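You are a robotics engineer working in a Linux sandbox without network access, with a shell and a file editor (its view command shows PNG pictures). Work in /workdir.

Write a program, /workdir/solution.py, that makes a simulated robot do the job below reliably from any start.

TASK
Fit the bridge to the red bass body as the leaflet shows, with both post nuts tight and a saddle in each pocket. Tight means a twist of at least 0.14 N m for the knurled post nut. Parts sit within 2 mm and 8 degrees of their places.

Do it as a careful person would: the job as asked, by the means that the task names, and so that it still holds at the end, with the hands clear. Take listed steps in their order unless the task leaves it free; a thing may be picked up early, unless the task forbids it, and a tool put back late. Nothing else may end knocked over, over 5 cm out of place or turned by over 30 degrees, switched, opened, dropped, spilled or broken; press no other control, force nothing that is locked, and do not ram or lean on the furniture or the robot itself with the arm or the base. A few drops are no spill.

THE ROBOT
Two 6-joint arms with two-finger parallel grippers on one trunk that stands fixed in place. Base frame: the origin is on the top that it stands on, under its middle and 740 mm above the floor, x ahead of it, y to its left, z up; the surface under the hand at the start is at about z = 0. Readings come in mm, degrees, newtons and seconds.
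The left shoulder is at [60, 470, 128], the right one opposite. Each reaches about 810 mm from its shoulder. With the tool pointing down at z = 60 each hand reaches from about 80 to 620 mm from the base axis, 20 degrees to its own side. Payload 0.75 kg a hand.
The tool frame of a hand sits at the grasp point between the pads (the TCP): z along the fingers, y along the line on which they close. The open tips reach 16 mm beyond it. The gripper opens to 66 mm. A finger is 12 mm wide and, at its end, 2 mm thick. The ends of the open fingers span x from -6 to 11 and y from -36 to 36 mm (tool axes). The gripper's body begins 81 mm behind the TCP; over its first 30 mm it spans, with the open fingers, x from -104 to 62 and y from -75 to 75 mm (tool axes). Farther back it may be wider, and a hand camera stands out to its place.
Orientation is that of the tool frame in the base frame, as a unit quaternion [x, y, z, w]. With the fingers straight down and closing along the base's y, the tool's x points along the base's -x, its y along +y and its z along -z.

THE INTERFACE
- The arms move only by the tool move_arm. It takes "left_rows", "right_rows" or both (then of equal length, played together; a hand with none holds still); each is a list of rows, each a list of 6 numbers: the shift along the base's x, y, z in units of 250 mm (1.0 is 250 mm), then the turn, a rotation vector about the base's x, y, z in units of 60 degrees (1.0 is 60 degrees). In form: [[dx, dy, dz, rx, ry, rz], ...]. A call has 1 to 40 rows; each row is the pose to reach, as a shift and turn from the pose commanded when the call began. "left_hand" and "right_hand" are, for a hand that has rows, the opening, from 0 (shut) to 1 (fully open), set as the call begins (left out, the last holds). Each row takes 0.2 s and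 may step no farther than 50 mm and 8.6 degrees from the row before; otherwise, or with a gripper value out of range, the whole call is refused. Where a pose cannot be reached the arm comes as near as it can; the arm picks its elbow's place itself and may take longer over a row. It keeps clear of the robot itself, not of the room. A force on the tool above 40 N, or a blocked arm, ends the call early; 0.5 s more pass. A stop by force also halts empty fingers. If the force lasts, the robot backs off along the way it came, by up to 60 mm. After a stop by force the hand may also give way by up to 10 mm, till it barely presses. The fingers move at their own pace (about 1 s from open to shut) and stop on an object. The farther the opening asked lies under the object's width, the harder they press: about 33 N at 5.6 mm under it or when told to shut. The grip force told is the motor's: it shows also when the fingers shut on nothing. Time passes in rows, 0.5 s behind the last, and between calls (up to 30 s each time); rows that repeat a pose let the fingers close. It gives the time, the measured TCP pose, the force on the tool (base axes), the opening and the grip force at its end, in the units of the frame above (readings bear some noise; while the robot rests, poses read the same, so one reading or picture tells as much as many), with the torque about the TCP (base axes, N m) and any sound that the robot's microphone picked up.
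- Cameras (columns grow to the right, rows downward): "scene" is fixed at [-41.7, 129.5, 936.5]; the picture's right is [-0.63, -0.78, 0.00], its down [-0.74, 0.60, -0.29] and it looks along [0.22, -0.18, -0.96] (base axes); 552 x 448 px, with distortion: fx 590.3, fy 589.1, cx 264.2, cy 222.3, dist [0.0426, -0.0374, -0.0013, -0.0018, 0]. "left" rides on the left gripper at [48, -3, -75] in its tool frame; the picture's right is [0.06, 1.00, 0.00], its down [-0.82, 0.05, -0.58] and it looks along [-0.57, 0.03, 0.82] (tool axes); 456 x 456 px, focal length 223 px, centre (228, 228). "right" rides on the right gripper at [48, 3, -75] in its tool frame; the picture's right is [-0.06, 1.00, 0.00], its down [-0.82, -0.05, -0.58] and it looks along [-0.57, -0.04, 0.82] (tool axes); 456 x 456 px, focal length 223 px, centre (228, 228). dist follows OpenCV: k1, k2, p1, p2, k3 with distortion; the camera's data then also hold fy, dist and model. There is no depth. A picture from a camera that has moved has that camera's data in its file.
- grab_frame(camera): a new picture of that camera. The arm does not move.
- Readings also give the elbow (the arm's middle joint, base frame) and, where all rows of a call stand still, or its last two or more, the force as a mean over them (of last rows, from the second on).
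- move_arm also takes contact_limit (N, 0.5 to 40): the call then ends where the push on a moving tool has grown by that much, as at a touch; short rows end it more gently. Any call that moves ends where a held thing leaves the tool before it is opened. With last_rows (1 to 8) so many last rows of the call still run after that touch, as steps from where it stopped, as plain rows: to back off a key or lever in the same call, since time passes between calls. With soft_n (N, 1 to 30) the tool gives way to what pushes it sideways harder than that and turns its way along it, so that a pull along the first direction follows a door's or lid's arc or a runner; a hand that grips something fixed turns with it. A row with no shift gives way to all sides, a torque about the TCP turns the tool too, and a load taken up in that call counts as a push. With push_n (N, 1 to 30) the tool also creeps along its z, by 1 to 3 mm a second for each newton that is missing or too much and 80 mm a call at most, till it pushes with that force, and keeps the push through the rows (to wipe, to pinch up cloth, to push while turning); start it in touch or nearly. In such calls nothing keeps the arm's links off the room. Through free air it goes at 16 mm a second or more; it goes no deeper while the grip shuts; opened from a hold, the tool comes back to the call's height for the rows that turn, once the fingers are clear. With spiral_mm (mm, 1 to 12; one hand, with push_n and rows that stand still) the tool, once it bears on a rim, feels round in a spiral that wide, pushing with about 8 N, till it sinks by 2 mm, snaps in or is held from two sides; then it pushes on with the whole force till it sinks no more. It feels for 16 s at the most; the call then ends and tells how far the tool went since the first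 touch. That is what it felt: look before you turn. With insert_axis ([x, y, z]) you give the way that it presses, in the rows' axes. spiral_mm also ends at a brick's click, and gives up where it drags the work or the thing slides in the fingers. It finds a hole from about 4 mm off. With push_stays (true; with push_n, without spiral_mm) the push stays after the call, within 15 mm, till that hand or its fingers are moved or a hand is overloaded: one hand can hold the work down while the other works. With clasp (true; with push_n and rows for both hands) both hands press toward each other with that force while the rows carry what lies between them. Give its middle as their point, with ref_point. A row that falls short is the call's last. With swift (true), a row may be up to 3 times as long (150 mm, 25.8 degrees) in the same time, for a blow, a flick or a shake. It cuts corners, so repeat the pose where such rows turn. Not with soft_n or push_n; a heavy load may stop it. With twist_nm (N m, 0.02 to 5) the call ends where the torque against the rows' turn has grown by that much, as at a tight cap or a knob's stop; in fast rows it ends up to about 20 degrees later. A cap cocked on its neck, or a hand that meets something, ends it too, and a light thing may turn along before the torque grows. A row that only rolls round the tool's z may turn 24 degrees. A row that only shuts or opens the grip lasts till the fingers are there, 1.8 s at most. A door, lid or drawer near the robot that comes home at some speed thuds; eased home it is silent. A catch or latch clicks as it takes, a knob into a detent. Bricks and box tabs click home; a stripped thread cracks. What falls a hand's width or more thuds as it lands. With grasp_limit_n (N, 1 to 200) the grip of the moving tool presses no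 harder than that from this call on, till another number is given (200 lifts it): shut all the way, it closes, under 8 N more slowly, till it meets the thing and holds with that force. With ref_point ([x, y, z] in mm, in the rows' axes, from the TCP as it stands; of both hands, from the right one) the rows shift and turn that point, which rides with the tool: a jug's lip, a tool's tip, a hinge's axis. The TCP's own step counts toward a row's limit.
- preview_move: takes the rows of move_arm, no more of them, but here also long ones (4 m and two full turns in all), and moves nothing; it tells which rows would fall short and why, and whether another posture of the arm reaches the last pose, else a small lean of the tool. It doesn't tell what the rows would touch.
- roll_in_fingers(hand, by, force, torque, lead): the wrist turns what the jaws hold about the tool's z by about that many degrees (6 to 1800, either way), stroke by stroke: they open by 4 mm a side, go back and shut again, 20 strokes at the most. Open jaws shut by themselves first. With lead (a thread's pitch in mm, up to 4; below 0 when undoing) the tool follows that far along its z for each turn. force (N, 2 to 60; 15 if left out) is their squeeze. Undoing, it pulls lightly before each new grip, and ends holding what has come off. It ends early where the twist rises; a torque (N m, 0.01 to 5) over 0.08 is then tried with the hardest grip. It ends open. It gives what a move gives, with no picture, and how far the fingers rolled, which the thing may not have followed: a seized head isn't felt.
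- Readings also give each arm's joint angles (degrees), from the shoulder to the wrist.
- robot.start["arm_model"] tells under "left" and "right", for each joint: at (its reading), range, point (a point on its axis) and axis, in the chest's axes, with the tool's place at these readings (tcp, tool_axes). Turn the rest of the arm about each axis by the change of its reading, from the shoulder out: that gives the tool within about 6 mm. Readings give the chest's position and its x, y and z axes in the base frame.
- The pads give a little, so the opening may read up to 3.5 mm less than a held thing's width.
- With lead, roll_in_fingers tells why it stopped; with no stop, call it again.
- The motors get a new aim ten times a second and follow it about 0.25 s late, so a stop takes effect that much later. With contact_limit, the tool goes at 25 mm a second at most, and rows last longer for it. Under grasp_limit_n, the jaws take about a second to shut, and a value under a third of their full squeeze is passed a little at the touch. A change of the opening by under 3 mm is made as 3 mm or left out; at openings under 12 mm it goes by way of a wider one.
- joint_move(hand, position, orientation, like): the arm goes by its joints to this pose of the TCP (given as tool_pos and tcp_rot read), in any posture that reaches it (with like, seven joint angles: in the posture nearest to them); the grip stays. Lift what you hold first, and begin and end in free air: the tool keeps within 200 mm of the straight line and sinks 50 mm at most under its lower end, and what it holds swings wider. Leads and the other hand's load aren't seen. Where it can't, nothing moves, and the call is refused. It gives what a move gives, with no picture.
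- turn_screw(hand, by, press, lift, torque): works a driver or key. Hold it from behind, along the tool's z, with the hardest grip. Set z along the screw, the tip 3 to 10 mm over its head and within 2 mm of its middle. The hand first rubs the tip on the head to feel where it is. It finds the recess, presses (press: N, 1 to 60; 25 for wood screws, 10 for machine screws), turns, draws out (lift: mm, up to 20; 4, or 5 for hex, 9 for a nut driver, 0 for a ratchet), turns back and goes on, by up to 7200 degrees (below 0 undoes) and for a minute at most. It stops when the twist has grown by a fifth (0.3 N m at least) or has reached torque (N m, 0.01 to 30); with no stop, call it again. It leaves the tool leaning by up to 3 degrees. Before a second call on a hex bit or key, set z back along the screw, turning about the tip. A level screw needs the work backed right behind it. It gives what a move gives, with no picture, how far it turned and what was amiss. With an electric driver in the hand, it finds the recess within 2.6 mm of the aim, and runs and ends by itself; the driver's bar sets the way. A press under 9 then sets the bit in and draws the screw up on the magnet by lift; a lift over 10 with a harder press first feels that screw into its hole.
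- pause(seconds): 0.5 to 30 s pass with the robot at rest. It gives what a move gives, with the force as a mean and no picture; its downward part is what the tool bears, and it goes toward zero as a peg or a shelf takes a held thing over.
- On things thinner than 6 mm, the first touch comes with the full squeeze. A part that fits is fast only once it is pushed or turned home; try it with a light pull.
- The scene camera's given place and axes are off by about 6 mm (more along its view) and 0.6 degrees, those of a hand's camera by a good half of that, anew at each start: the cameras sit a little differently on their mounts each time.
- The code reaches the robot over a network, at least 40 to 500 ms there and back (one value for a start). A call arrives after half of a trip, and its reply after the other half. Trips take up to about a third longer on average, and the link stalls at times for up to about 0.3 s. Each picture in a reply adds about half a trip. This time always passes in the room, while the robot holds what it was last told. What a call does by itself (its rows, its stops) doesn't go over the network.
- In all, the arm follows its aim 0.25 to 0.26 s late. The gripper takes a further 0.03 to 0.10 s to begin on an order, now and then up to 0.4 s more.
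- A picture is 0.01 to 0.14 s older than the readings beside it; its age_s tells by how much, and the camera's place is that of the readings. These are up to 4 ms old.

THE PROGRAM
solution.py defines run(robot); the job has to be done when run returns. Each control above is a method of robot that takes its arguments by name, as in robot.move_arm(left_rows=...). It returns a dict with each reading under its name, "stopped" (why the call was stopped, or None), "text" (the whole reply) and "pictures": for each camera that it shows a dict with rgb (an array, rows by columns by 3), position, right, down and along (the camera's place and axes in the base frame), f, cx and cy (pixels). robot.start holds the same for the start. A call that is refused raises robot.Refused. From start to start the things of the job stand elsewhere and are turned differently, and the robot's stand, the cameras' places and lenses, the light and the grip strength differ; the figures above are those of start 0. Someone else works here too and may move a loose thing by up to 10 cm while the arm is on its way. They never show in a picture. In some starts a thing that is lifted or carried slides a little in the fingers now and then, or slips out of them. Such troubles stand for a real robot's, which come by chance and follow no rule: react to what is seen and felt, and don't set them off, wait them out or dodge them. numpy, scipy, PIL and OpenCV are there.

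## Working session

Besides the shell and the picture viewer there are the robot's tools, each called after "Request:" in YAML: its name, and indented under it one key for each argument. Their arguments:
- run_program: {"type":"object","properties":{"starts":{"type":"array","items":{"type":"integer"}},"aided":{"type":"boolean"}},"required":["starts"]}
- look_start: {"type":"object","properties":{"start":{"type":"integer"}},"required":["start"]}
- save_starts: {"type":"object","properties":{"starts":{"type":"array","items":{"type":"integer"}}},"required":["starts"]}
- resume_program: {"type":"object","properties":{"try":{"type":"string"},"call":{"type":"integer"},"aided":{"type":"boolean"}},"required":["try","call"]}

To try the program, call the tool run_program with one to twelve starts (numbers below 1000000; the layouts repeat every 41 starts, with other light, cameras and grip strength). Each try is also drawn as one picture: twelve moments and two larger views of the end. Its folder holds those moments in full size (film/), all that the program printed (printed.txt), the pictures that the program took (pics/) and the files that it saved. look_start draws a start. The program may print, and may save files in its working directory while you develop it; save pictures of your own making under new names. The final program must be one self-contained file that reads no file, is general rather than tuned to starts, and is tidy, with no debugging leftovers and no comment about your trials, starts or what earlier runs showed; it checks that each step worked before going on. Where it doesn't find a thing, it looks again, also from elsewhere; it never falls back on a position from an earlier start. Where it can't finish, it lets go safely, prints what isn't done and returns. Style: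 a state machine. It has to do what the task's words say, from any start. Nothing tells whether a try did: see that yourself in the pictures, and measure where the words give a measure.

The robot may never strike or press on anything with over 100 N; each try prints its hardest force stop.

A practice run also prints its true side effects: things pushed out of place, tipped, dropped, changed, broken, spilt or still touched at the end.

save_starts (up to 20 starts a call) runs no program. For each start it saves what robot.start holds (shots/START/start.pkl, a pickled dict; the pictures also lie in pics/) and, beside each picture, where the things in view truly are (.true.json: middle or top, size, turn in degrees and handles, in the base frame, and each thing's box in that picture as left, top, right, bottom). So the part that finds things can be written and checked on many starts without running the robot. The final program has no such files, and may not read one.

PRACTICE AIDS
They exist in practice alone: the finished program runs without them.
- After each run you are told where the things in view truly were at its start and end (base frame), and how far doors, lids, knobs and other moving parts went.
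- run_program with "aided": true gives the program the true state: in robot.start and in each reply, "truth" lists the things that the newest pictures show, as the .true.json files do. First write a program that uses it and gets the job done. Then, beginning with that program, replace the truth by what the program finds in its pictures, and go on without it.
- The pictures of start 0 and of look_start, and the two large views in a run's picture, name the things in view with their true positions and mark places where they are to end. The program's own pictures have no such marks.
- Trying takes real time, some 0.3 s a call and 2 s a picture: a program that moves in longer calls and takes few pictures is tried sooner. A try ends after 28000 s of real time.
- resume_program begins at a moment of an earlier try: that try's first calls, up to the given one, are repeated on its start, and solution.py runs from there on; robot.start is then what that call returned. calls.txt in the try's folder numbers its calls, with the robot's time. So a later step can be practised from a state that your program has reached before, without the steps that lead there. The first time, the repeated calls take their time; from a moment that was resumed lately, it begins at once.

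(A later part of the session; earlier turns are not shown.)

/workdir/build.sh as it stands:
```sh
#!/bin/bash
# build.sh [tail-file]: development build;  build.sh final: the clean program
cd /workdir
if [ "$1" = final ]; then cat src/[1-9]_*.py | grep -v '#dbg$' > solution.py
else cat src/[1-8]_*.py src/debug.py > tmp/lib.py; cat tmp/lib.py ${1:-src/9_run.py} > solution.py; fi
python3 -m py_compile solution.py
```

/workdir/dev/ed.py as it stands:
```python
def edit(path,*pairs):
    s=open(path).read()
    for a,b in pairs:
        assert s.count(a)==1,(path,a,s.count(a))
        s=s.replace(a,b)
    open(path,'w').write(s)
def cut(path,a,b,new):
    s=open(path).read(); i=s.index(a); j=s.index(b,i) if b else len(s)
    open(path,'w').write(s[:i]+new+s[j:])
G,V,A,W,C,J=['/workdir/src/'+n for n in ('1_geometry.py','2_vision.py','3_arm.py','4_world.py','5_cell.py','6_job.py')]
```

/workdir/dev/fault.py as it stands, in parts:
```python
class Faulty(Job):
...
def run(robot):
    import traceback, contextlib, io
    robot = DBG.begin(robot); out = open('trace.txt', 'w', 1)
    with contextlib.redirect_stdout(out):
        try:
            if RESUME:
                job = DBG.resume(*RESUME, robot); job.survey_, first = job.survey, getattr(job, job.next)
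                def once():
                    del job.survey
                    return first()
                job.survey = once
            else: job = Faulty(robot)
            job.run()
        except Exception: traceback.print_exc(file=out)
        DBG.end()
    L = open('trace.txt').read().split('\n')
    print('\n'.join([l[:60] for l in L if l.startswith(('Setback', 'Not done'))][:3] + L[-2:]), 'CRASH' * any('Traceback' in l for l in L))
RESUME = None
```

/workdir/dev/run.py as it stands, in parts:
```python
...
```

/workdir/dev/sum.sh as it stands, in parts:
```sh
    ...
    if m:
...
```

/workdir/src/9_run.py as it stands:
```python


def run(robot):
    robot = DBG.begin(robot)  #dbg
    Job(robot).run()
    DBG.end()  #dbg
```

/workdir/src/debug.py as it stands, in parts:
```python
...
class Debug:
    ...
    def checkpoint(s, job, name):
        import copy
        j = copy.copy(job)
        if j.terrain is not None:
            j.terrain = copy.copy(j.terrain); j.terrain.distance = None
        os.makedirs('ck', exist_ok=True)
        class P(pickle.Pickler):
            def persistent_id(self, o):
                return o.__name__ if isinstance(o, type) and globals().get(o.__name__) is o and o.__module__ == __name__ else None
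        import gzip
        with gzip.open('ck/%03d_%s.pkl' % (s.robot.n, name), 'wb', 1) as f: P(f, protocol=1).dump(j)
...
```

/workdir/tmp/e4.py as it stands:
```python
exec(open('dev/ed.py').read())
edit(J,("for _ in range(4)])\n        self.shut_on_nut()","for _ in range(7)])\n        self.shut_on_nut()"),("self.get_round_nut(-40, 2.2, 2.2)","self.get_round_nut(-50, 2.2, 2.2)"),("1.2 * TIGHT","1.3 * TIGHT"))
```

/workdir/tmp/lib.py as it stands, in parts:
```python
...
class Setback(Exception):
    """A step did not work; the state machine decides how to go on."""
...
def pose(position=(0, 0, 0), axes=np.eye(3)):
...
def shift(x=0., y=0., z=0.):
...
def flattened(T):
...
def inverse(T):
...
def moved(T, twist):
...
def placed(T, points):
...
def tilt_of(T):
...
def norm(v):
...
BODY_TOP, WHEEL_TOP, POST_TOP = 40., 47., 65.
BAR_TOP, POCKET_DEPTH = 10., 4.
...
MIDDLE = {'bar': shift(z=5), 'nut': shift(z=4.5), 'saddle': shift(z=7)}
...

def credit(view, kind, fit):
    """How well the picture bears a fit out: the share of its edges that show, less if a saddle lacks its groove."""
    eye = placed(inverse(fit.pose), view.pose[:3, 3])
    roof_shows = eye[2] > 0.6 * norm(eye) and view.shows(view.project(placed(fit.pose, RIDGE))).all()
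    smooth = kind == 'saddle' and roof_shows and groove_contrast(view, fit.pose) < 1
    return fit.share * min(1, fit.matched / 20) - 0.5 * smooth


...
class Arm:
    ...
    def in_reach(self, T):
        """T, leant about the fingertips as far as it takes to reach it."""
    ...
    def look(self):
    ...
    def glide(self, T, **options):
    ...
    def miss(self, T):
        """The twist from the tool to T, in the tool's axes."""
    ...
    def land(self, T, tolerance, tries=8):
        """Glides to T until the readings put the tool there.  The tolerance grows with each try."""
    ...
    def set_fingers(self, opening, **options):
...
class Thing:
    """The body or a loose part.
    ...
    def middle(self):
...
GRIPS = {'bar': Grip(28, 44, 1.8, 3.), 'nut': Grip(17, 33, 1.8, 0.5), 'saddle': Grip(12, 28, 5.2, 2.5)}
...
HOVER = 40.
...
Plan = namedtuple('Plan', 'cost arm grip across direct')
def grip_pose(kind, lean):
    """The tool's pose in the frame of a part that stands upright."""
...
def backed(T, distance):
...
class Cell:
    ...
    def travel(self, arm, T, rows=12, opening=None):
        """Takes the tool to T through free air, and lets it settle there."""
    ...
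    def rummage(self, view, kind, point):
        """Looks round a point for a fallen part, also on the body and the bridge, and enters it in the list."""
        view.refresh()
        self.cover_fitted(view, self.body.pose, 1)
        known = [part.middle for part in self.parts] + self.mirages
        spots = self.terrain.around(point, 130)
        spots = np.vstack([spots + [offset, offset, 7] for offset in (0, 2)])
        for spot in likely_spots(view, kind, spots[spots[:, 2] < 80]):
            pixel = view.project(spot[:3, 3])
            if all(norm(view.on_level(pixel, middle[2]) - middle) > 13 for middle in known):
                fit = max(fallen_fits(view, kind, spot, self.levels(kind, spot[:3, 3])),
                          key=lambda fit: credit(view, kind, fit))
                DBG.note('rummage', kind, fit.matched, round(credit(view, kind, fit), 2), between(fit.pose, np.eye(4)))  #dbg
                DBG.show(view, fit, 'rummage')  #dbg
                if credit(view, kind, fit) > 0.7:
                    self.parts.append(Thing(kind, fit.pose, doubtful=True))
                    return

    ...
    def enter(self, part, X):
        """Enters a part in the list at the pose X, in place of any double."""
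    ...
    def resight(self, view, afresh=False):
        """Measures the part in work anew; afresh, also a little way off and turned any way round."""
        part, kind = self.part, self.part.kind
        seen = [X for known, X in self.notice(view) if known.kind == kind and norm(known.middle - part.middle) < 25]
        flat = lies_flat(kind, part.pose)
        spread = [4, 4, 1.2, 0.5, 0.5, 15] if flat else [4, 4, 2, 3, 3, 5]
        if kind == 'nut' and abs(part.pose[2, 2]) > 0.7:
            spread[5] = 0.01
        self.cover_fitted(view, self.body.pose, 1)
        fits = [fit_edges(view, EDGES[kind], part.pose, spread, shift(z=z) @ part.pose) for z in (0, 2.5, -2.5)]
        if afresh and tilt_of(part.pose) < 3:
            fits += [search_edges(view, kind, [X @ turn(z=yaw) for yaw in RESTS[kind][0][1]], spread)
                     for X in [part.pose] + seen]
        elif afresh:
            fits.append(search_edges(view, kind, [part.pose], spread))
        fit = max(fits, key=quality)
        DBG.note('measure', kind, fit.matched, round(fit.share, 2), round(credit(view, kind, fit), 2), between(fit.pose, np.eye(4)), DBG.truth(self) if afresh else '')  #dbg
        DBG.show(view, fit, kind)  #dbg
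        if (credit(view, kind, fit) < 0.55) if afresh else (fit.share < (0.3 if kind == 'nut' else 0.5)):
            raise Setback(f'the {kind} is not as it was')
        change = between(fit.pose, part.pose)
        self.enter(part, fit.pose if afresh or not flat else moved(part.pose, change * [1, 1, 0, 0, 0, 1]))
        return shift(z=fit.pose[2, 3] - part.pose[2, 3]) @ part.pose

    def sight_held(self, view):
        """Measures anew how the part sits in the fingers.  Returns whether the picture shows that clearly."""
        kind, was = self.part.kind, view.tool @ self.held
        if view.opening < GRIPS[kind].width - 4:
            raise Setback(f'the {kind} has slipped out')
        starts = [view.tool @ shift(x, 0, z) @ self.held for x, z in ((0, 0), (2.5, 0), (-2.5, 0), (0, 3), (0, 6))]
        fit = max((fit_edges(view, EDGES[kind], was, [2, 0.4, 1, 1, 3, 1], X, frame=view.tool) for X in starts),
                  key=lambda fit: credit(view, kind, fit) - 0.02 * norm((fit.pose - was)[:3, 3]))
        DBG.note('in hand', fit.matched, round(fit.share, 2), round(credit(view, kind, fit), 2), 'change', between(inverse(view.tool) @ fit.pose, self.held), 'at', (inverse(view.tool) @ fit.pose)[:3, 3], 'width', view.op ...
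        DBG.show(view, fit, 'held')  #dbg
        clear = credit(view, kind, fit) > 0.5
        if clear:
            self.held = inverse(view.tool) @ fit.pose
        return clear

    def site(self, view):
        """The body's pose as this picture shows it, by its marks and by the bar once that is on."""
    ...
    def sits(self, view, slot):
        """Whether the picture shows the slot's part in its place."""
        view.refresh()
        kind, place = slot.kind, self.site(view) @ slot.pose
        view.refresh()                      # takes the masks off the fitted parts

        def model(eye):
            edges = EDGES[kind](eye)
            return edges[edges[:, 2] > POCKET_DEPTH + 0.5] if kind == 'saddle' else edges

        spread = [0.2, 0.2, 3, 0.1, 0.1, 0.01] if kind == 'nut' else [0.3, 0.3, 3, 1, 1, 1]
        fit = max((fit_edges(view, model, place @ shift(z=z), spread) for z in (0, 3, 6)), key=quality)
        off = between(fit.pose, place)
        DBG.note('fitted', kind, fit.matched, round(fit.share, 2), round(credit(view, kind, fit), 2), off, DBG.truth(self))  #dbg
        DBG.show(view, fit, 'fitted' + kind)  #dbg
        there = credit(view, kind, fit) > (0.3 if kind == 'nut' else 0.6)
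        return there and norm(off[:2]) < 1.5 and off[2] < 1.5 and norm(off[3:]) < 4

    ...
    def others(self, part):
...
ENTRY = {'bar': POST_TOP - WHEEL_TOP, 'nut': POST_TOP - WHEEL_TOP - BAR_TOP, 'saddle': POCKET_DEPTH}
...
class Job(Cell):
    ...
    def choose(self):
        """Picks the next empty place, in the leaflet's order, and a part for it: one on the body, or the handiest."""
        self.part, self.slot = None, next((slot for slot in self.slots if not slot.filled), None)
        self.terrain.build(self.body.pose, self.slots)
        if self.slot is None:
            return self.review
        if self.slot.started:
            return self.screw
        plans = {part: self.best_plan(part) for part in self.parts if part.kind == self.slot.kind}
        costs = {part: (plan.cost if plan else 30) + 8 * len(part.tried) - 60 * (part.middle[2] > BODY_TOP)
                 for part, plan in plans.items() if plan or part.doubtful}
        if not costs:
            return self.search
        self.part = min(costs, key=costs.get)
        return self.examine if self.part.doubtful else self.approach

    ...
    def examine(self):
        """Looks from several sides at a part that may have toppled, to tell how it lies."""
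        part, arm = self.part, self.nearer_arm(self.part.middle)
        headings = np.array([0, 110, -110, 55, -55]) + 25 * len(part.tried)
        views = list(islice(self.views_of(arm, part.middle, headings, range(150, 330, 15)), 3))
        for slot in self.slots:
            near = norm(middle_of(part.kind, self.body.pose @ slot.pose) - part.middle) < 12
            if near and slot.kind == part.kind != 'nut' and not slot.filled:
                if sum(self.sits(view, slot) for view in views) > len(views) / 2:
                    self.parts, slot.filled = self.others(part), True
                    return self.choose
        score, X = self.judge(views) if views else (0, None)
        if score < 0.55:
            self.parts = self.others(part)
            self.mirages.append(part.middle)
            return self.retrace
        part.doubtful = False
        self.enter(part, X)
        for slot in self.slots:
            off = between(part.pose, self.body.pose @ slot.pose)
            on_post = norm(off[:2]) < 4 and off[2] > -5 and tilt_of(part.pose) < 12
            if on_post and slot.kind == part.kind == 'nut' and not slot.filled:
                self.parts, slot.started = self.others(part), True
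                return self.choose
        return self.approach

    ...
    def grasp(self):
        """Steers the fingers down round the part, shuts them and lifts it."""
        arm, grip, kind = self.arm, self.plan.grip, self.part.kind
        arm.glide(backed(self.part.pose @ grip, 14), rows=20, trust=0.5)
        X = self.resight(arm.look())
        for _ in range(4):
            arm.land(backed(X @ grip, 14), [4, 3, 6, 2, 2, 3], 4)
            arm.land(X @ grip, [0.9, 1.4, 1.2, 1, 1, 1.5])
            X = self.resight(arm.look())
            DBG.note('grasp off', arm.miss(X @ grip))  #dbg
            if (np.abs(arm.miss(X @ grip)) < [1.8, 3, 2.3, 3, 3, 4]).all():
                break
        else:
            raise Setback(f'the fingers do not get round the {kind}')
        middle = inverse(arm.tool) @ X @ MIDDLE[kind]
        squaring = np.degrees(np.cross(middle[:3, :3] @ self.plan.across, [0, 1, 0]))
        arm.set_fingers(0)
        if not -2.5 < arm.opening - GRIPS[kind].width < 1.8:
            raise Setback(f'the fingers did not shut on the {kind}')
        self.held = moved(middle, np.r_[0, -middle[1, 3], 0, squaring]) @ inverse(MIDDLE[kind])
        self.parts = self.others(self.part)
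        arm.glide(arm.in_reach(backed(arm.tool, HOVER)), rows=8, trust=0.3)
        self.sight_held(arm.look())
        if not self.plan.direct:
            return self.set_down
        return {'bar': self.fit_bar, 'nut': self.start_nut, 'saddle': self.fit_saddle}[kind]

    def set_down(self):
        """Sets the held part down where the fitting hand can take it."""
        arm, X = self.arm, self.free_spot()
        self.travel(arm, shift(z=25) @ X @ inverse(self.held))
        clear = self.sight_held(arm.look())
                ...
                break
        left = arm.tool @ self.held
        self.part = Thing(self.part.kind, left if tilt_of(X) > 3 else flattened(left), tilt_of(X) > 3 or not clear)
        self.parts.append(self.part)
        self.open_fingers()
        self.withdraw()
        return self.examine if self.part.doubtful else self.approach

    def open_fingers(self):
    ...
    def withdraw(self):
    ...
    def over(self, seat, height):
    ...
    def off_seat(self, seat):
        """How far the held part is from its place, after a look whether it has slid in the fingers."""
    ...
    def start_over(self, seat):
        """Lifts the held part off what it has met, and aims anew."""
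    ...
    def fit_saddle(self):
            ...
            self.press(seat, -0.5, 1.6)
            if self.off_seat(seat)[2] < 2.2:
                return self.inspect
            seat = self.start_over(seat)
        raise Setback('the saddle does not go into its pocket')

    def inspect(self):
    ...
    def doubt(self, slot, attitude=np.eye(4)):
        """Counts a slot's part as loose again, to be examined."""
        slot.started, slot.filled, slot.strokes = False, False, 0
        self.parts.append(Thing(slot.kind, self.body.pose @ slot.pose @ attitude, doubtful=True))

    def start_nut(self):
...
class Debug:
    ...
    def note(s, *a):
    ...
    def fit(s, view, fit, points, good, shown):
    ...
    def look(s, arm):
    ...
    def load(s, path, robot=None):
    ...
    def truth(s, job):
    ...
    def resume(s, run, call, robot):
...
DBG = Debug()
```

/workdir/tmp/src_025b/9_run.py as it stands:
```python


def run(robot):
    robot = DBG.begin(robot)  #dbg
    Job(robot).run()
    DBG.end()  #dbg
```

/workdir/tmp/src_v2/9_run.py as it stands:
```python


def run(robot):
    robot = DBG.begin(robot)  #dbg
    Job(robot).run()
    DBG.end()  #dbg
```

```bash
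cd /workdir && python3 - <<'E'
exec(open('dev/ed.py').read())
edit(V,
('''def credit(view, kind, fit):
    """How well the picture bears a fit out: the share of its edges that show, less if a saddle lacks its groove."""
''','''def support(fit):
    """The share of a fit's edges that the picture shows, less if they are very few."""
    return fit.share * min(1, fit.matched / 20)


def credit(view, kind, fit):
    """How well the picture bears out which way up a part lies: a fit's support, less if a saddle lacks its groove."""
'''),
('''    return fit.share * min(1, fit.matched / 20) - 0.5 * smooth''','''    return support(fit) - 0.5 * smooth'''))
edit(C,
('''                if credit(view, kind, fit) > 0.7:''','''                if credit(view, kind, fit) > (0.55 if kind == 'saddle' else 0.7):'''),
('''        if (credit(view, kind, fit) < 0.55) if afresh else (fit.share < (0.3 if kind == 'nut' else 0.5)):
''','''        score = credit(view, kind, fit) if afresh and not part.tried else fit.share
        if score < (0.55 if afresh else 0.3 if kind == 'nut' else 0.5):
'''),
('''key=lambda fit: credit(view, kind, fit) - 0.02 * norm((fit.pose - was)[:3, 3]))''','''key=lambda fit: support(fit) - 0.02 * norm((fit.pose - was)[:3, 3]))'''),
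('''        clear = credit(view, kind, fit) > 0.5''','''        clear = support(fit) > 0.5'''),
('''        there = credit(view, kind, fit) > (0.3 if kind == 'nut' else 0.6)''','''        there = support(fit) > (0.3 if kind == 'nut' else 0.6)'''),
)
edit(J,
('''        costs = {part: (plan.cost if plan else 30) + 8 * len(part.tried) - 60 * (part.middle[2] > BODY_TOP)
''','''        costs = {part: (part.middle[2] < BODY_TOP, (plan.cost if plan else 30) + 8 * len(part.tried))
'''),
('''        part.doubtful = False
        self.enter(part, X)
        for slot in self.slots:
''','''        self.enter(part, X)
        x, y, z = placed(inverse(self.body.pose), part.middle)
        if part.kind == 'saddle' and abs(x) < 42 and abs(y) < 15 and z > WHEEL_TOP + BAR_TOP - 3:
            return self.pluck
        part.doubtful = False
        for slot in self.slots:
'''),
('''        self.held = moved(middle, np.r_[0, -middle[1, 3], 0, squaring]) @ inverse(MIDDLE[kind])
        self.parts = self.others(self.part)
        arm.glide(arm.in_reach(backed(arm.tool, HOVER)), rows=8, trust=0.3)
        self.sight_held(arm.look())
        if not self.plan.direct:
            return self.set_down
        return {'bar': self.fit_bar, 'nut': self.start_nut, 'saddle': self.fit_saddle}[kind]
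''','''        self.lift(moved(middle, np.r_[0, -middle[1, 3], 0, squaring]) @ inverse(MIDDLE[kind]))
        if not self.plan.direct:
            return self.set_down
        return {'bar': self.fit_bar, 'nut': self.start_nut, 'saddle': self.fit_saddle}[kind]

    def pluck(self):
        """Takes a saddle that lies anyhow on the bridge, with the fingers across the bar and clear of its neighbours."""
        arm, grip = self.fitter, grip_pose('saddle', 0)
        x, y, z = placed(inverse(self.body.pose), self.part.middle)
        pocket = min((slot.pose[:3, 3] for slot in self.slots if not slot.filled), key=lambda place: abs(place[0] - x))
        low = shift(x + np.clip(pocket[0] - x, -3, 3), y, max(z - 9, pocket[2])) @ grip
        self.plan = Plan(0, arm, grip, None, False)
        self.travel(arm, self.over(self.body.pose @ low, 25), opening=GRIPS['nut'].opening)
        T = self.site(arm.look()) @ low
        arm.land(self.over(T, 16), [2, 3, 6, 2, 2, 3], 4)
        arm.land(self.over(T, 0), [0.9, 1.4, 1.2, 1, 1, 1.5])
        DBG.note('pluck off', arm.miss(T), DBG.truth(self))  #dbg
        if (np.abs(arm.miss(T)[:3]) > 4).any():
            raise Setback('the fingers do not get round the saddle')
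        arm.set_fingers(0)
        self.lift(inverse(grip))
        return self.set_down

    def lift(self, held):
        """Lifts the part that the fingers have shut on, and checks that it has come along."""
        self.held, self.parts = held, self.others(self.part)
        self.arm.glide(self.arm.in_reach(backed(self.arm.tool, HOVER)), rows=8, trust=0.3)
        self.sight_held(self.arm.look())
'''),
('''        left = arm.tool @ self.held
        self.part = Thing(self.part.kind, left if tilt_of(X) > 3 else flattened(left), tilt_of(X) > 3 or not clear)
''','''        left, leans = arm.tool @ self.held, tilt_of(X) > 3
        self.part = Thing(self.part.kind, left if leans else flattened(left), self.part.doubtful or leans or not clear)
'''),
('''        self.withdraw()
        return self.examine if self.part.doubtful else self.approach
''','''        self.withdraw()
        return self.choose
'''),
('''            if self.off_seat(seat)[2] < 2.2:
                return self.inspect
            seat = self.start_over(seat)
        raise Setback('the saddle does not go into its pocket')
''','''            height = self.off_seat(seat)[2]
            if height < 2.2:
                return self.inspect
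            if height > ENTRY['saddle'] + 4:
                break
            seat = self.start_over(seat)
        self.doubt(self.slot)
        raise Setback('the saddle does not go into its pocket')
'''),
('''        """Counts a slot's part as loose again, to be examined."""
        slot.started, slot.filled, slot.strokes = False, False, 0
        self.parts.append(Thing(slot.kind, self.body.pose @ slot.pose @ attitude, doubtful=True))
''','''        """Counts whatever is in a slot as a loose part, to be examined."""
        slot.started, slot.filled, slot.strokes = False, False, 0
        part = Thing(slot.kind, self.body.pose @ slot.pose @ attitude, doubtful=True)
        self.enter(part, part.pose)
'''))
E
grep -n '^#39[015]\|^#54[47]\|^#55[0-9]' runs/035_start2/trace.txt runs/035_start13/trace.txt | grep '==' ; ls runs/035_start2/ck | grep '^39'; ls runs/035_start13/ck | grep '^54'
```

```text
runs/035_start2/trace.txt:311:#391 == retrace 5
runs/035_start2/trace.txt:313:#395 == choose 5
runs/035_start2/trace.txt:314:#395 == examine 5
runs/035_start2/trace.txt:463:#550 == set_down 5
runs/035_start2/trace.txt:466:#556 == approach 5
runs/035_start2/trace.txt:470:#558 == grasp 5
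runs/035_start13/trace.txt:277:#390 == approach 3
runs/035_start13/trace.txt:440:#544 == recover 6
runs/035_start13/trace.txt:441:#547 == retrace 6
runs/035_start13/trace.txt:447:#559 == choose 6
runs/035_start13/trace.txt:448:#559 == search 6
391_retrace.pkl
395_choose.pkl
395_examine.pkl
541_fit_saddle.pkl
544_recover.pkl
547_retrace.pkl
```

```bash
cd /workdir && python3 - <<'E'
for f in ('dev/run.py','dev/fault.py'):
    s=open(f).read()
    s=s.replace("job = DBG.resume(*RESUME, robot)","job = DBG.resume(*min(RESUME, key=lambda r: norm(np.array(pickle.load(open('/workdir/runs/%s/log.pkl' % r[0], 'rb'))[1][r[1] - 1][2]['right_tool_pos']) - robot.start['right_tool_pos'])), robot)")
    open(f,'w').write(s)
E
sed -i "s/^RESUME = .*/RESUME = [('035_start2', 391), ('035_start13', 547)]/" dev/run.py && ./build.sh dev/run.py && sed -n '390,392p' runs/035_start2/calls.txt | cut -c1-150
```

```text
390 1207.3 s move_arm
391 1209.3 s move_arm
392 1214.1 s move_arm
```

Request:
resume_program:
  try: "035_start2"
  call: 391
  aided: true

```text
start 2: the program ran to its end; ended at 1209 s after 0 calls; force stops 0; side effects: none; picture: runs/036_start2/film.png
truly, at the start (base frame, mm): bridge bar middle [285.0, 52.0, 5.0], turned -103.0 degrees; brass saddle middle [83.0, -50.0, 8.0], turned -129.0 degrees; brass saddle middle [316.0, -32.0, 8.0], turned -172.0 degrees; brass saddle middle [125.0, 69.0, 8.0], turned -162.0 degrees; brass saddle middle [235.0, -13.0, 8.0], turned 38.0 degrees; knurled post nut middle [272.0, 119.0, 5.0], turned -172.0 degrees; knurled post nut middle [393.0, -25.0, 5.0], turned -43.0 degrees; red bass body middle [283.0, -274.0, 32.0], turned -90.0 degrees; bridge leaflet middle [542.0, -130.0, 133.0], turned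 -90.0 degrees; wound coil middle [328.0, 210.0, 6.0], turned -93.0 degrees; pole piece middle [201.0, 159.0, 19.0], turned 90.0 degrees; wound coil middle [268.0, 210.0, 6.0], turned -88.0 degrees; pole piece middle [201.0, 193.0, 19.0], turned 90.0 degrees; pole piece middle [165.0, 159.0, 19.0], turned 90.0 degrees; pole piece middle [201.0, 227.0, 19.0], turned 90.0 degrees; pole piece middle [165.0, 193.0, 19.0], turned 90.0 degrees
truly, at the end (base frame, mm): bridge bar middle [279.0, -141.0, 52.0], turned -89.0 degrees; brass saddle middle [83.0, -50.0, 8.0], turned -129.0 degrees; brass saddle middle [269.0, -144.0, 62.0], turned 91.0 degrees; brass saddle middle [307.0, -144.0, 60.0], turned -90.0 degrees; brass saddle middle [288.0, -142.0, 60.0], turned 91.0 degrees; knurled post nut middle [228.0, -142.0, 62.0], turned 44.0 degrees; knurled post nut middle [328.0, -141.0, 62.0], turned -79.0 degrees; red bass body middle [280.0, -276.0, 32.0], turned -89.0 degrees; bridge leaflet middle [542.0, -130.0, 133.0], turned -90.0 degrees; pickup leaflet middle [542.0, 400.0, 133.0], turned -90.0 degrees; pole piece middle [201.0, 261.0, 19.0], turned 90.0 degrees; pole piece middle [201.0, 159.0, 19.0], turned 90.0 degrees; pole piece middle [165.0, 159.0, 19.0], turned 90.0 degrees; pole piece middle [165.0, 261.0, 19.0], turned 90.0 degrees; wound coil middle [328.0, 210.0, 6.0], turned -93.0 degrees; pole piece middle [201.0, 227.0, 19.0], turned 90.0 degrees
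calls 391 real s 1 cpu 2
 CRASH
```

Request:
resume_program:
  try: "035_start13"
  call: 547
  aided: true

```text
start 13: the program ran to its end; ended at 1861 s after 0 calls; force stops 0; side effects: none; picture: runs/037_start13/film.png
truly, at the start (base frame, mm): bridge bar middle [350.0, -99.0, 5.0], turned -86.0 degrees; brass saddle middle [372.0, -16.0, 8.0], turned 8.0 degrees; brass saddle middle [452.0, -44.0, 8.0], turned -140.0 degrees; brass saddle middle [148.0, -96.0, 8.0], turned -97.0 degrees; brass saddle middle [43.0, -241.0, 8.0], turned 166.0 degrees; knurled post nut middle [553.0, 11.0, 5.0], turned -24.0 degrees; knurled post nut middle [428.0, 42.0, 5.0], turned -166.0 degrees; alnico bar middle [308.0, 485.0, 18.0], turned -90.0 degrees; pickup leaflet middle [592.0, 300.0, 133.0], turned -90.0 degrees; red bass body middle [333.0, -374.0, 32.0], turned -90.0 degrees; pole piece middle [251.0, 161.0, 19.0], turned 90.0 degrees; bridge leaflet middle [600.0, -270.0, 133.0], turned -90.0 degrees; pole piece middle [215.0, 161.0, 19.0], turned 90.0 degrees; wound coil middle [378.0, 110.0, 6.0], turned -93.0 degrees; pole piece middle [251.0, 127.0, 19.0], turned 90.0 degrees; wound coil middle [318.0, 110.0, 6.0], turned -88.0 degrees
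truly, at the end (base frame, mm): bridge bar middle [321.0, -244.0, 52.0], turned -88.0 degrees; brass saddle middle [330.0, -244.0, 60.0], turned 92.0 degrees; brass saddle middle [311.0, -243.0, 60.0], turned -88.0 degrees; brass saddle middle [350.0, -246.0, 60.0], turned -88.0 degrees; brass saddle middle [292.0, -242.0, 62.0], turned -15.0 degrees; knurled post nut middle [271.0, -246.0, 61.0], turned -166.0 degrees; knurled post nut middle [371.0, -242.0, 62.0], turned -88.0 degrees; red bass body middle [326.0, -378.0, 32.0], turned -88.0 degrees; alnico bar middle [308.0, 485.0, 18.0], turned -90.0 degrees; bridge leaflet middle [600.0, -270.0, 133.0], turned -90.0 degrees; pole piece middle [251.0, 59.0, 19.0], turned 90.0 degrees; pole piece middle [215.0, 59.0, 19.0], turned 90.0 degrees; pickup leaflet middle [592.0, 300.0, 133.0], turned -90.0 degrees; pole piece middle [251.0, 93.0, 19.0], turned 90.0 degrees; pole piece middle [251.0, 161.0, 19.0], turned 90.0 degrees; pole piece middle [215.0, 93.0, 19.0], turned 90.0 degrees
calls 547 real s 1 cpu 2
 CRASH
```

```bash
cd /workdir && tail -8 runs/036_start2/trace.txt | cut -c1-200
```

```text
  File "solution.py", line 1878, in state
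    s.checkpoint(job, job.next)
    ~~~~~~~~~~~~^^^^^^^^^^^^^^^
  File "solution.py", line 1889, in checkpoint
    with gzip.open('ck/%03d_%s.pkl' % (s.robot.n, name), 'wb', 1) as f: P(f, protocol=1).dump(j)
                                                                        ~~~~~~~~~~~~~~~~~~~~~^^^
AttributeError: Can't get local object 'run.<locals>.once'
calls 391 real s 1 cpu 2
```

```bash
cd /workdir && python3 - <<'E'
exec(open('dev/ed.py').read())
edit('src/debug.py',("        j = copy.copy(job)\n","        j = copy.copy(job); j.__dict__.pop('survey', None); j.__dict__.pop('survey_', None)\n"))
for f in ('dev/run.py','dev/fault.py'):
    edit(f,("                job.survey = once\n","                once.__name__ = job.next; job.survey = once\n"))
E
./build.sh dev/run.py
```

```text
(no output)
```

Request:
resume_program:
  try: "035_start2"
  call: 391
  aided: true

```text
start 2: the program ran to its end; ended at 1632 s after 123 calls; force stops 0; side effects: none; picture: runs/038_start2/film.png
truly, at the start (base frame, mm): bridge bar middle [285.0, 52.0, 5.0], turned -103.0 degrees; brass saddle middle [83.0, -50.0, 8.0], turned -129.0 degrees; brass saddle middle [316.0, -32.0, 8.0], turned -172.0 degrees; brass saddle middle [125.0, 69.0, 8.0], turned -162.0 degrees; brass saddle middle [235.0, -13.0, 8.0], turned 38.0 degrees; knurled post nut middle [272.0, 119.0, 5.0], turned -172.0 degrees; knurled post nut middle [393.0, -25.0, 5.0], turned -43.0 degrees; red bass body middle [283.0, -274.0, 32.0], turned -90.0 degrees; bridge leaflet middle [542.0, -130.0, 133.0], turned -90.0 degrees; wound coil middle [328.0, 210.0, 6.0], turned -93.0 degrees; pole piece middle [201.0, 159.0, 19.0], turned 90.0 degrees; wound coil middle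 [268.0, 210.0, 6.0], turned -88.0 degrees; pole piece middle [201.0, 193.0, 19.0], turned 90.0 degrees; pole piece middle [165.0, 159.0, 19.0], turned 90.0 degrees; pole piece middle [201.0, 227.0, 19.0], turned 90.0 degrees; pole piece middle [165.0, 193.0, 19.0], turned 90.0 degrees
truly, at the end (base frame, mm): bridge bar middle [279.0, -141.0, 52.0], turned -89.0 degrees; brass saddle middle [250.0, -139.0, 60.0], turned -89.0 degrees; brass saddle middle [269.0, -141.0, 60.0], turned 90.0 degrees; brass saddle middle [307.0, -144.0, 60.0], turned -90.0 degrees; brass saddle middle [288.0, -142.0, 60.0], turned 91.0 degrees; knurled post nut middle [228.0, -142.0, 62.0], turned 44.0 degrees; knurled post nut middle [328.0, -141.0, 62.0], turned -79.0 degrees; pickup leaflet middle [542.0, 400.0, 133.0], turned -90.0 degrees; red bass body middle [280.0, -276.0, 32.0], turned -89.0 degrees; pole piece middle [201.0, 261.0, 19.0], turned 90.0 degrees; pole piece middle [165.0, 261.0, 19.0], turned 90.0 degrees; wound coil middle [328.0, 210.0, 6.0], turned -93.0 degrees; pole piece middle [201.0, 227.0, 19.0], turned 90.0 degrees; wound coil middle [268.0, 210.0, 6.0], turned -88.0 degrees; pole piece middle [165.0, 227.0, 19.0], turned 90.0 degrees; pole piece middle [201.0, 193.0, 19.0], turned 90.0 degrees
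calls 514 real s 243 cpu 18
```

Request:
resume_program:
  try: "035_start13"
  call: 547
  aided: true

```text
start 13: the program ran to its end; ended at 2058 s after 55 calls; force stops 0; side effects: none; picture: runs/039_start13/film.png
truly, at the start (base frame, mm): bridge bar middle [350.0, -99.0, 5.0], turned -86.0 degrees; brass saddle middle [372.0, -16.0, 8.0], turned 8.0 degrees; brass saddle middle [452.0, -44.0, 8.0], turned -140.0 degrees; brass saddle middle [148.0, -96.0, 8.0], turned -97.0 degrees; brass saddle middle [43.0, -241.0, 8.0], turned 166.0 degrees; knurled post nut middle [553.0, 11.0, 5.0], turned -24.0 degrees; knurled post nut middle [428.0, 42.0, 5.0], turned -166.0 degrees; alnico bar middle [308.0, 485.0, 18.0], turned -90.0 degrees; pickup leaflet middle [592.0, 300.0, 133.0], turned -90.0 degrees; red bass body middle [333.0, -374.0, 32.0], turned -90.0 degrees; pole piece middle [251.0, 161.0, 19.0], turned 90.0 degrees; bridge leaflet middle [600.0, -270.0, 133.0], turned -90.0 degrees; pole piece middle [215.0, 161.0, 19.0], turned 90.0 degrees; wound coil middle [378.0, 110.0, 6.0], turned -93.0 degrees; pole piece middle [251.0, 127.0, 19.0], turned 90.0 degrees; wound coil middle [318.0, 110.0, 6.0], turned -88.0 degrees
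truly, at the end (base frame, mm): bridge bar middle [321.0, -244.0, 52.0], turned -88.0 degrees; brass saddle middle [330.0, -244.0, 60.0], turned 92.0 degrees; brass saddle middle [311.0, -243.0, 60.0], turned -88.0 degrees; brass saddle middle [350.0, -246.0, 60.0], turned -88.0 degrees; brass saddle middle [292.0, -242.0, 60.0], turned -88.0 degrees; knurled post nut middle [271.0, -246.0, 61.0], turned -166.0 degrees; knurled post nut middle [371.0, -242.0, 62.0], turned -88.0 degrees; red bass body middle [326.0, -378.0, 32.0], turned -88.0 degrees; alnico bar middle [308.0, 485.0, 18.0], turned -90.0 degrees; brass base plate middle [233.0, 485.0, 26.0], turned -90.0 degrees; pickup leaflet middle [592.0, 300.0, 133.0], turned -90.0 degrees; bridge leaflet middle [600.0, -270.0, 133.0], turned -90.0 degrees; pole piece middle [251.0, 161.0, 19.0], turned 90.0 degrees; pole piece middle [215.0, 161.0, 19.0], turned 90.0 degrees; pole piece middle [251.0, 127.0, 19.0], turned 90.0 degrees; pole piece middle [215.0, 127.0, 19.0], turned 90.0 degrees
calls 602 real s 115 cpu 12
```

```bash
cd /workdir && dev/sum.sh 038_start2 039_start13 | cut -c1-420; grep -h 'pluck off\|judge\|rummage' runs/038_start2/trace.txt runs/039_start13/trace.txt | cut -c1-260 | head -20
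```

```text
=== 038_start2
retrace5@391 examine5@395 pluck5@402 set_down5@409 examine5@417 approach5@424 g set_down5@433 examine5@439 approach5@446 g fit_saddle5@456 i approach6@468 g set_down6@481 approach6@487 g fit_saddle6@499 i review@509 finish6@513 
 [calls 514 real s 243 cpu 18]
=== 039_start13
retrace6@547 examine6@551 pluck6@558 set_down6@565 examine6@571 approach6@578 g fit_saddle6@587 i review@597 finish6@601 
 [calls 602 real s 115 cpu 12]
#395 rummage saddle 78 0.72 [ 267.44 -137.59   62.71   89.9     0.25    0.57]
#402 judge [(0.7, 90, 0, 62), (0.69, 90, 0, 62), (0.69, 90, 0, 62), (0.67, 90, 0, 62), (0.66, 154, 0, 64), (0.65, 153, -1, 64), (0.63, 89, -89, 61), (0.62, 89, -89, 61), (0.56, 37, 6, 64)] [ 268.13 -137.69   62.14   90.34    0.93    0.7 ] ('TRUE', [269.0, -144
#406 pluck off [ 0.3   0.47  0.75 -0.2   0.04 -0.09] ('TRUE', [269.0, -144.0, 62.0], 91.0, 48)
#424 judge [(0.86, 90, 1, 4), (0.82, 90, 0, 4), (0.77, 91, -1, 4), (0.72, 88, -89, 5), (0.67, 89, -89, 6), (0.64, 89, -89, 5), (0.6, 154, 1, 4), (0.59, 153, 1, 4), (0.47, 152, 0, 7)] [220.85 -16.29   4.73  90.24  -0.56   0.51] ('TRUE', [221.0, -22.0, 6.0], -90
#446 judge [(0.91, 0, 0, 5), (0.91, 0, 0, 5), (0.9, 0, 0, 5), (0.74, 88, 0, 4), (0.73, 89, 0, 3), (0.7, 89, -89, 4), (0.68, 88, -89, 5), (0.68, 89, -89, 5), (0.66, 89, -1, 4)] [254.94 -15.77  -1.41   0.58   0.31  59.26] ('TRUE', [255.0, -14.0, 8.0], 149.0, 0)
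#551 rummage saddle 63 0.68 [ 290.86 -247.32   70.62   19.71  171.06   40.35]
#558 judge [(0.63, 33, -49, 60), (0.62, 33, -49, 60), (0.56, 90, -89, 60), (0.55, 90, -89, 59), (0.51, 153, 0, 62), (0.5, 89, 0, 62), (0.48, 153, 0, 60), (0.46, 153, 0, 61), (0.41, 89, -89, 61)] [ 290.75 -245.61   54.4   -22.21   28.18   72.29] ('TRUE', [292.0
#562 pluck off [-0.15  0.77 -0.48 -0.01 -0.26  0.  ] ('TRUE', [292.0, -242.0, 62.0], -15.0, 35)
#578 judge [(0.86, 0, 0, 6), (0.85, 0, 0, 6), (0.82, 0, 0, 5), (0.75, 89, -89, 6), (0.75, 89, -89, 6), (0.73, 89, -89, 6), (0.71, 89, 1, 3), (0.7, 89, 1, 3), (0.62, 90, -1, 5)] [ 258.93 -125.03   -0.65   -0.1    -0.03   75.14] ('TRUE', [259.0, -125.0, 8.0], -1
```

```bash
cd /workdir && grep -h -o '#[0-9]* judge \[([0-9.-]*, [0-9]*, [0-9-]*, [0-9-]*)' runs/03[0-9]*/trace.txt | sed 's/.*\[(//' | sort -n | head -14 | tr '\n' ';'; echo; grep -h 'rummage' runs/03[0-9]*/trace.txt | awk '{print $3,$5}' | sort | awk '{a[$1]=a[$1]" "$2} END{for(k in a)print k,a[k]}' | cut -c1-900
```

```text
0.18, 0, 0, 57);0.33, 0, 0, 56);0.54, 153, 0, 61);0.63, 32, -48, 60);0.63, 33, -49, 60);0.64, 33, -49, 60);0.66, 33, -49, 59);0.7, 90, 0, 62);0.72, 90, 0, 62);0.74, 90, 0, 45);0.75, 0, 0, 5);0.75, 32, -48, 58);0.77, 32, -48, 60);0.77, 89, 0, 44);
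nut  0.72 0.79 0.83 0.85 0.86 0.88 0.9 0.91 0.92 0.93 0.93 0.95 0.95 0.96 0.99
saddle  0.5 0.58 0.62 0.65 0.65 0.67 0.68 0.72 0.72 0.77 0.82 0.87 0.88 0.89 0.9 0.92 0.93 0.99
bar  0.9 0.95
```

```bash
cd /workdir && python3 - <<'E'
exec(open('dev/ed.py').read())
edit(J,("        if score < 0.55:\n","        if score < 0.45:\n"))
edit(C,("(0.55 if kind == 'saddle' else 0.7)","(0.5 if kind == 'saddle' else 0.7)"))
E
sed -i "s/^RESUME = .*/RESUME = None/" dev/run.py; sed -i "s/^SEED, MOST, CHANCE = .*/SEED, MOST, CHANCE = 1, 6, {'bar': 0.35, 'nut': 0.35, 'saddle': 0.5}/" dev/fault.py; ./build.sh dev/fault.py
```

```text
(no output)
```

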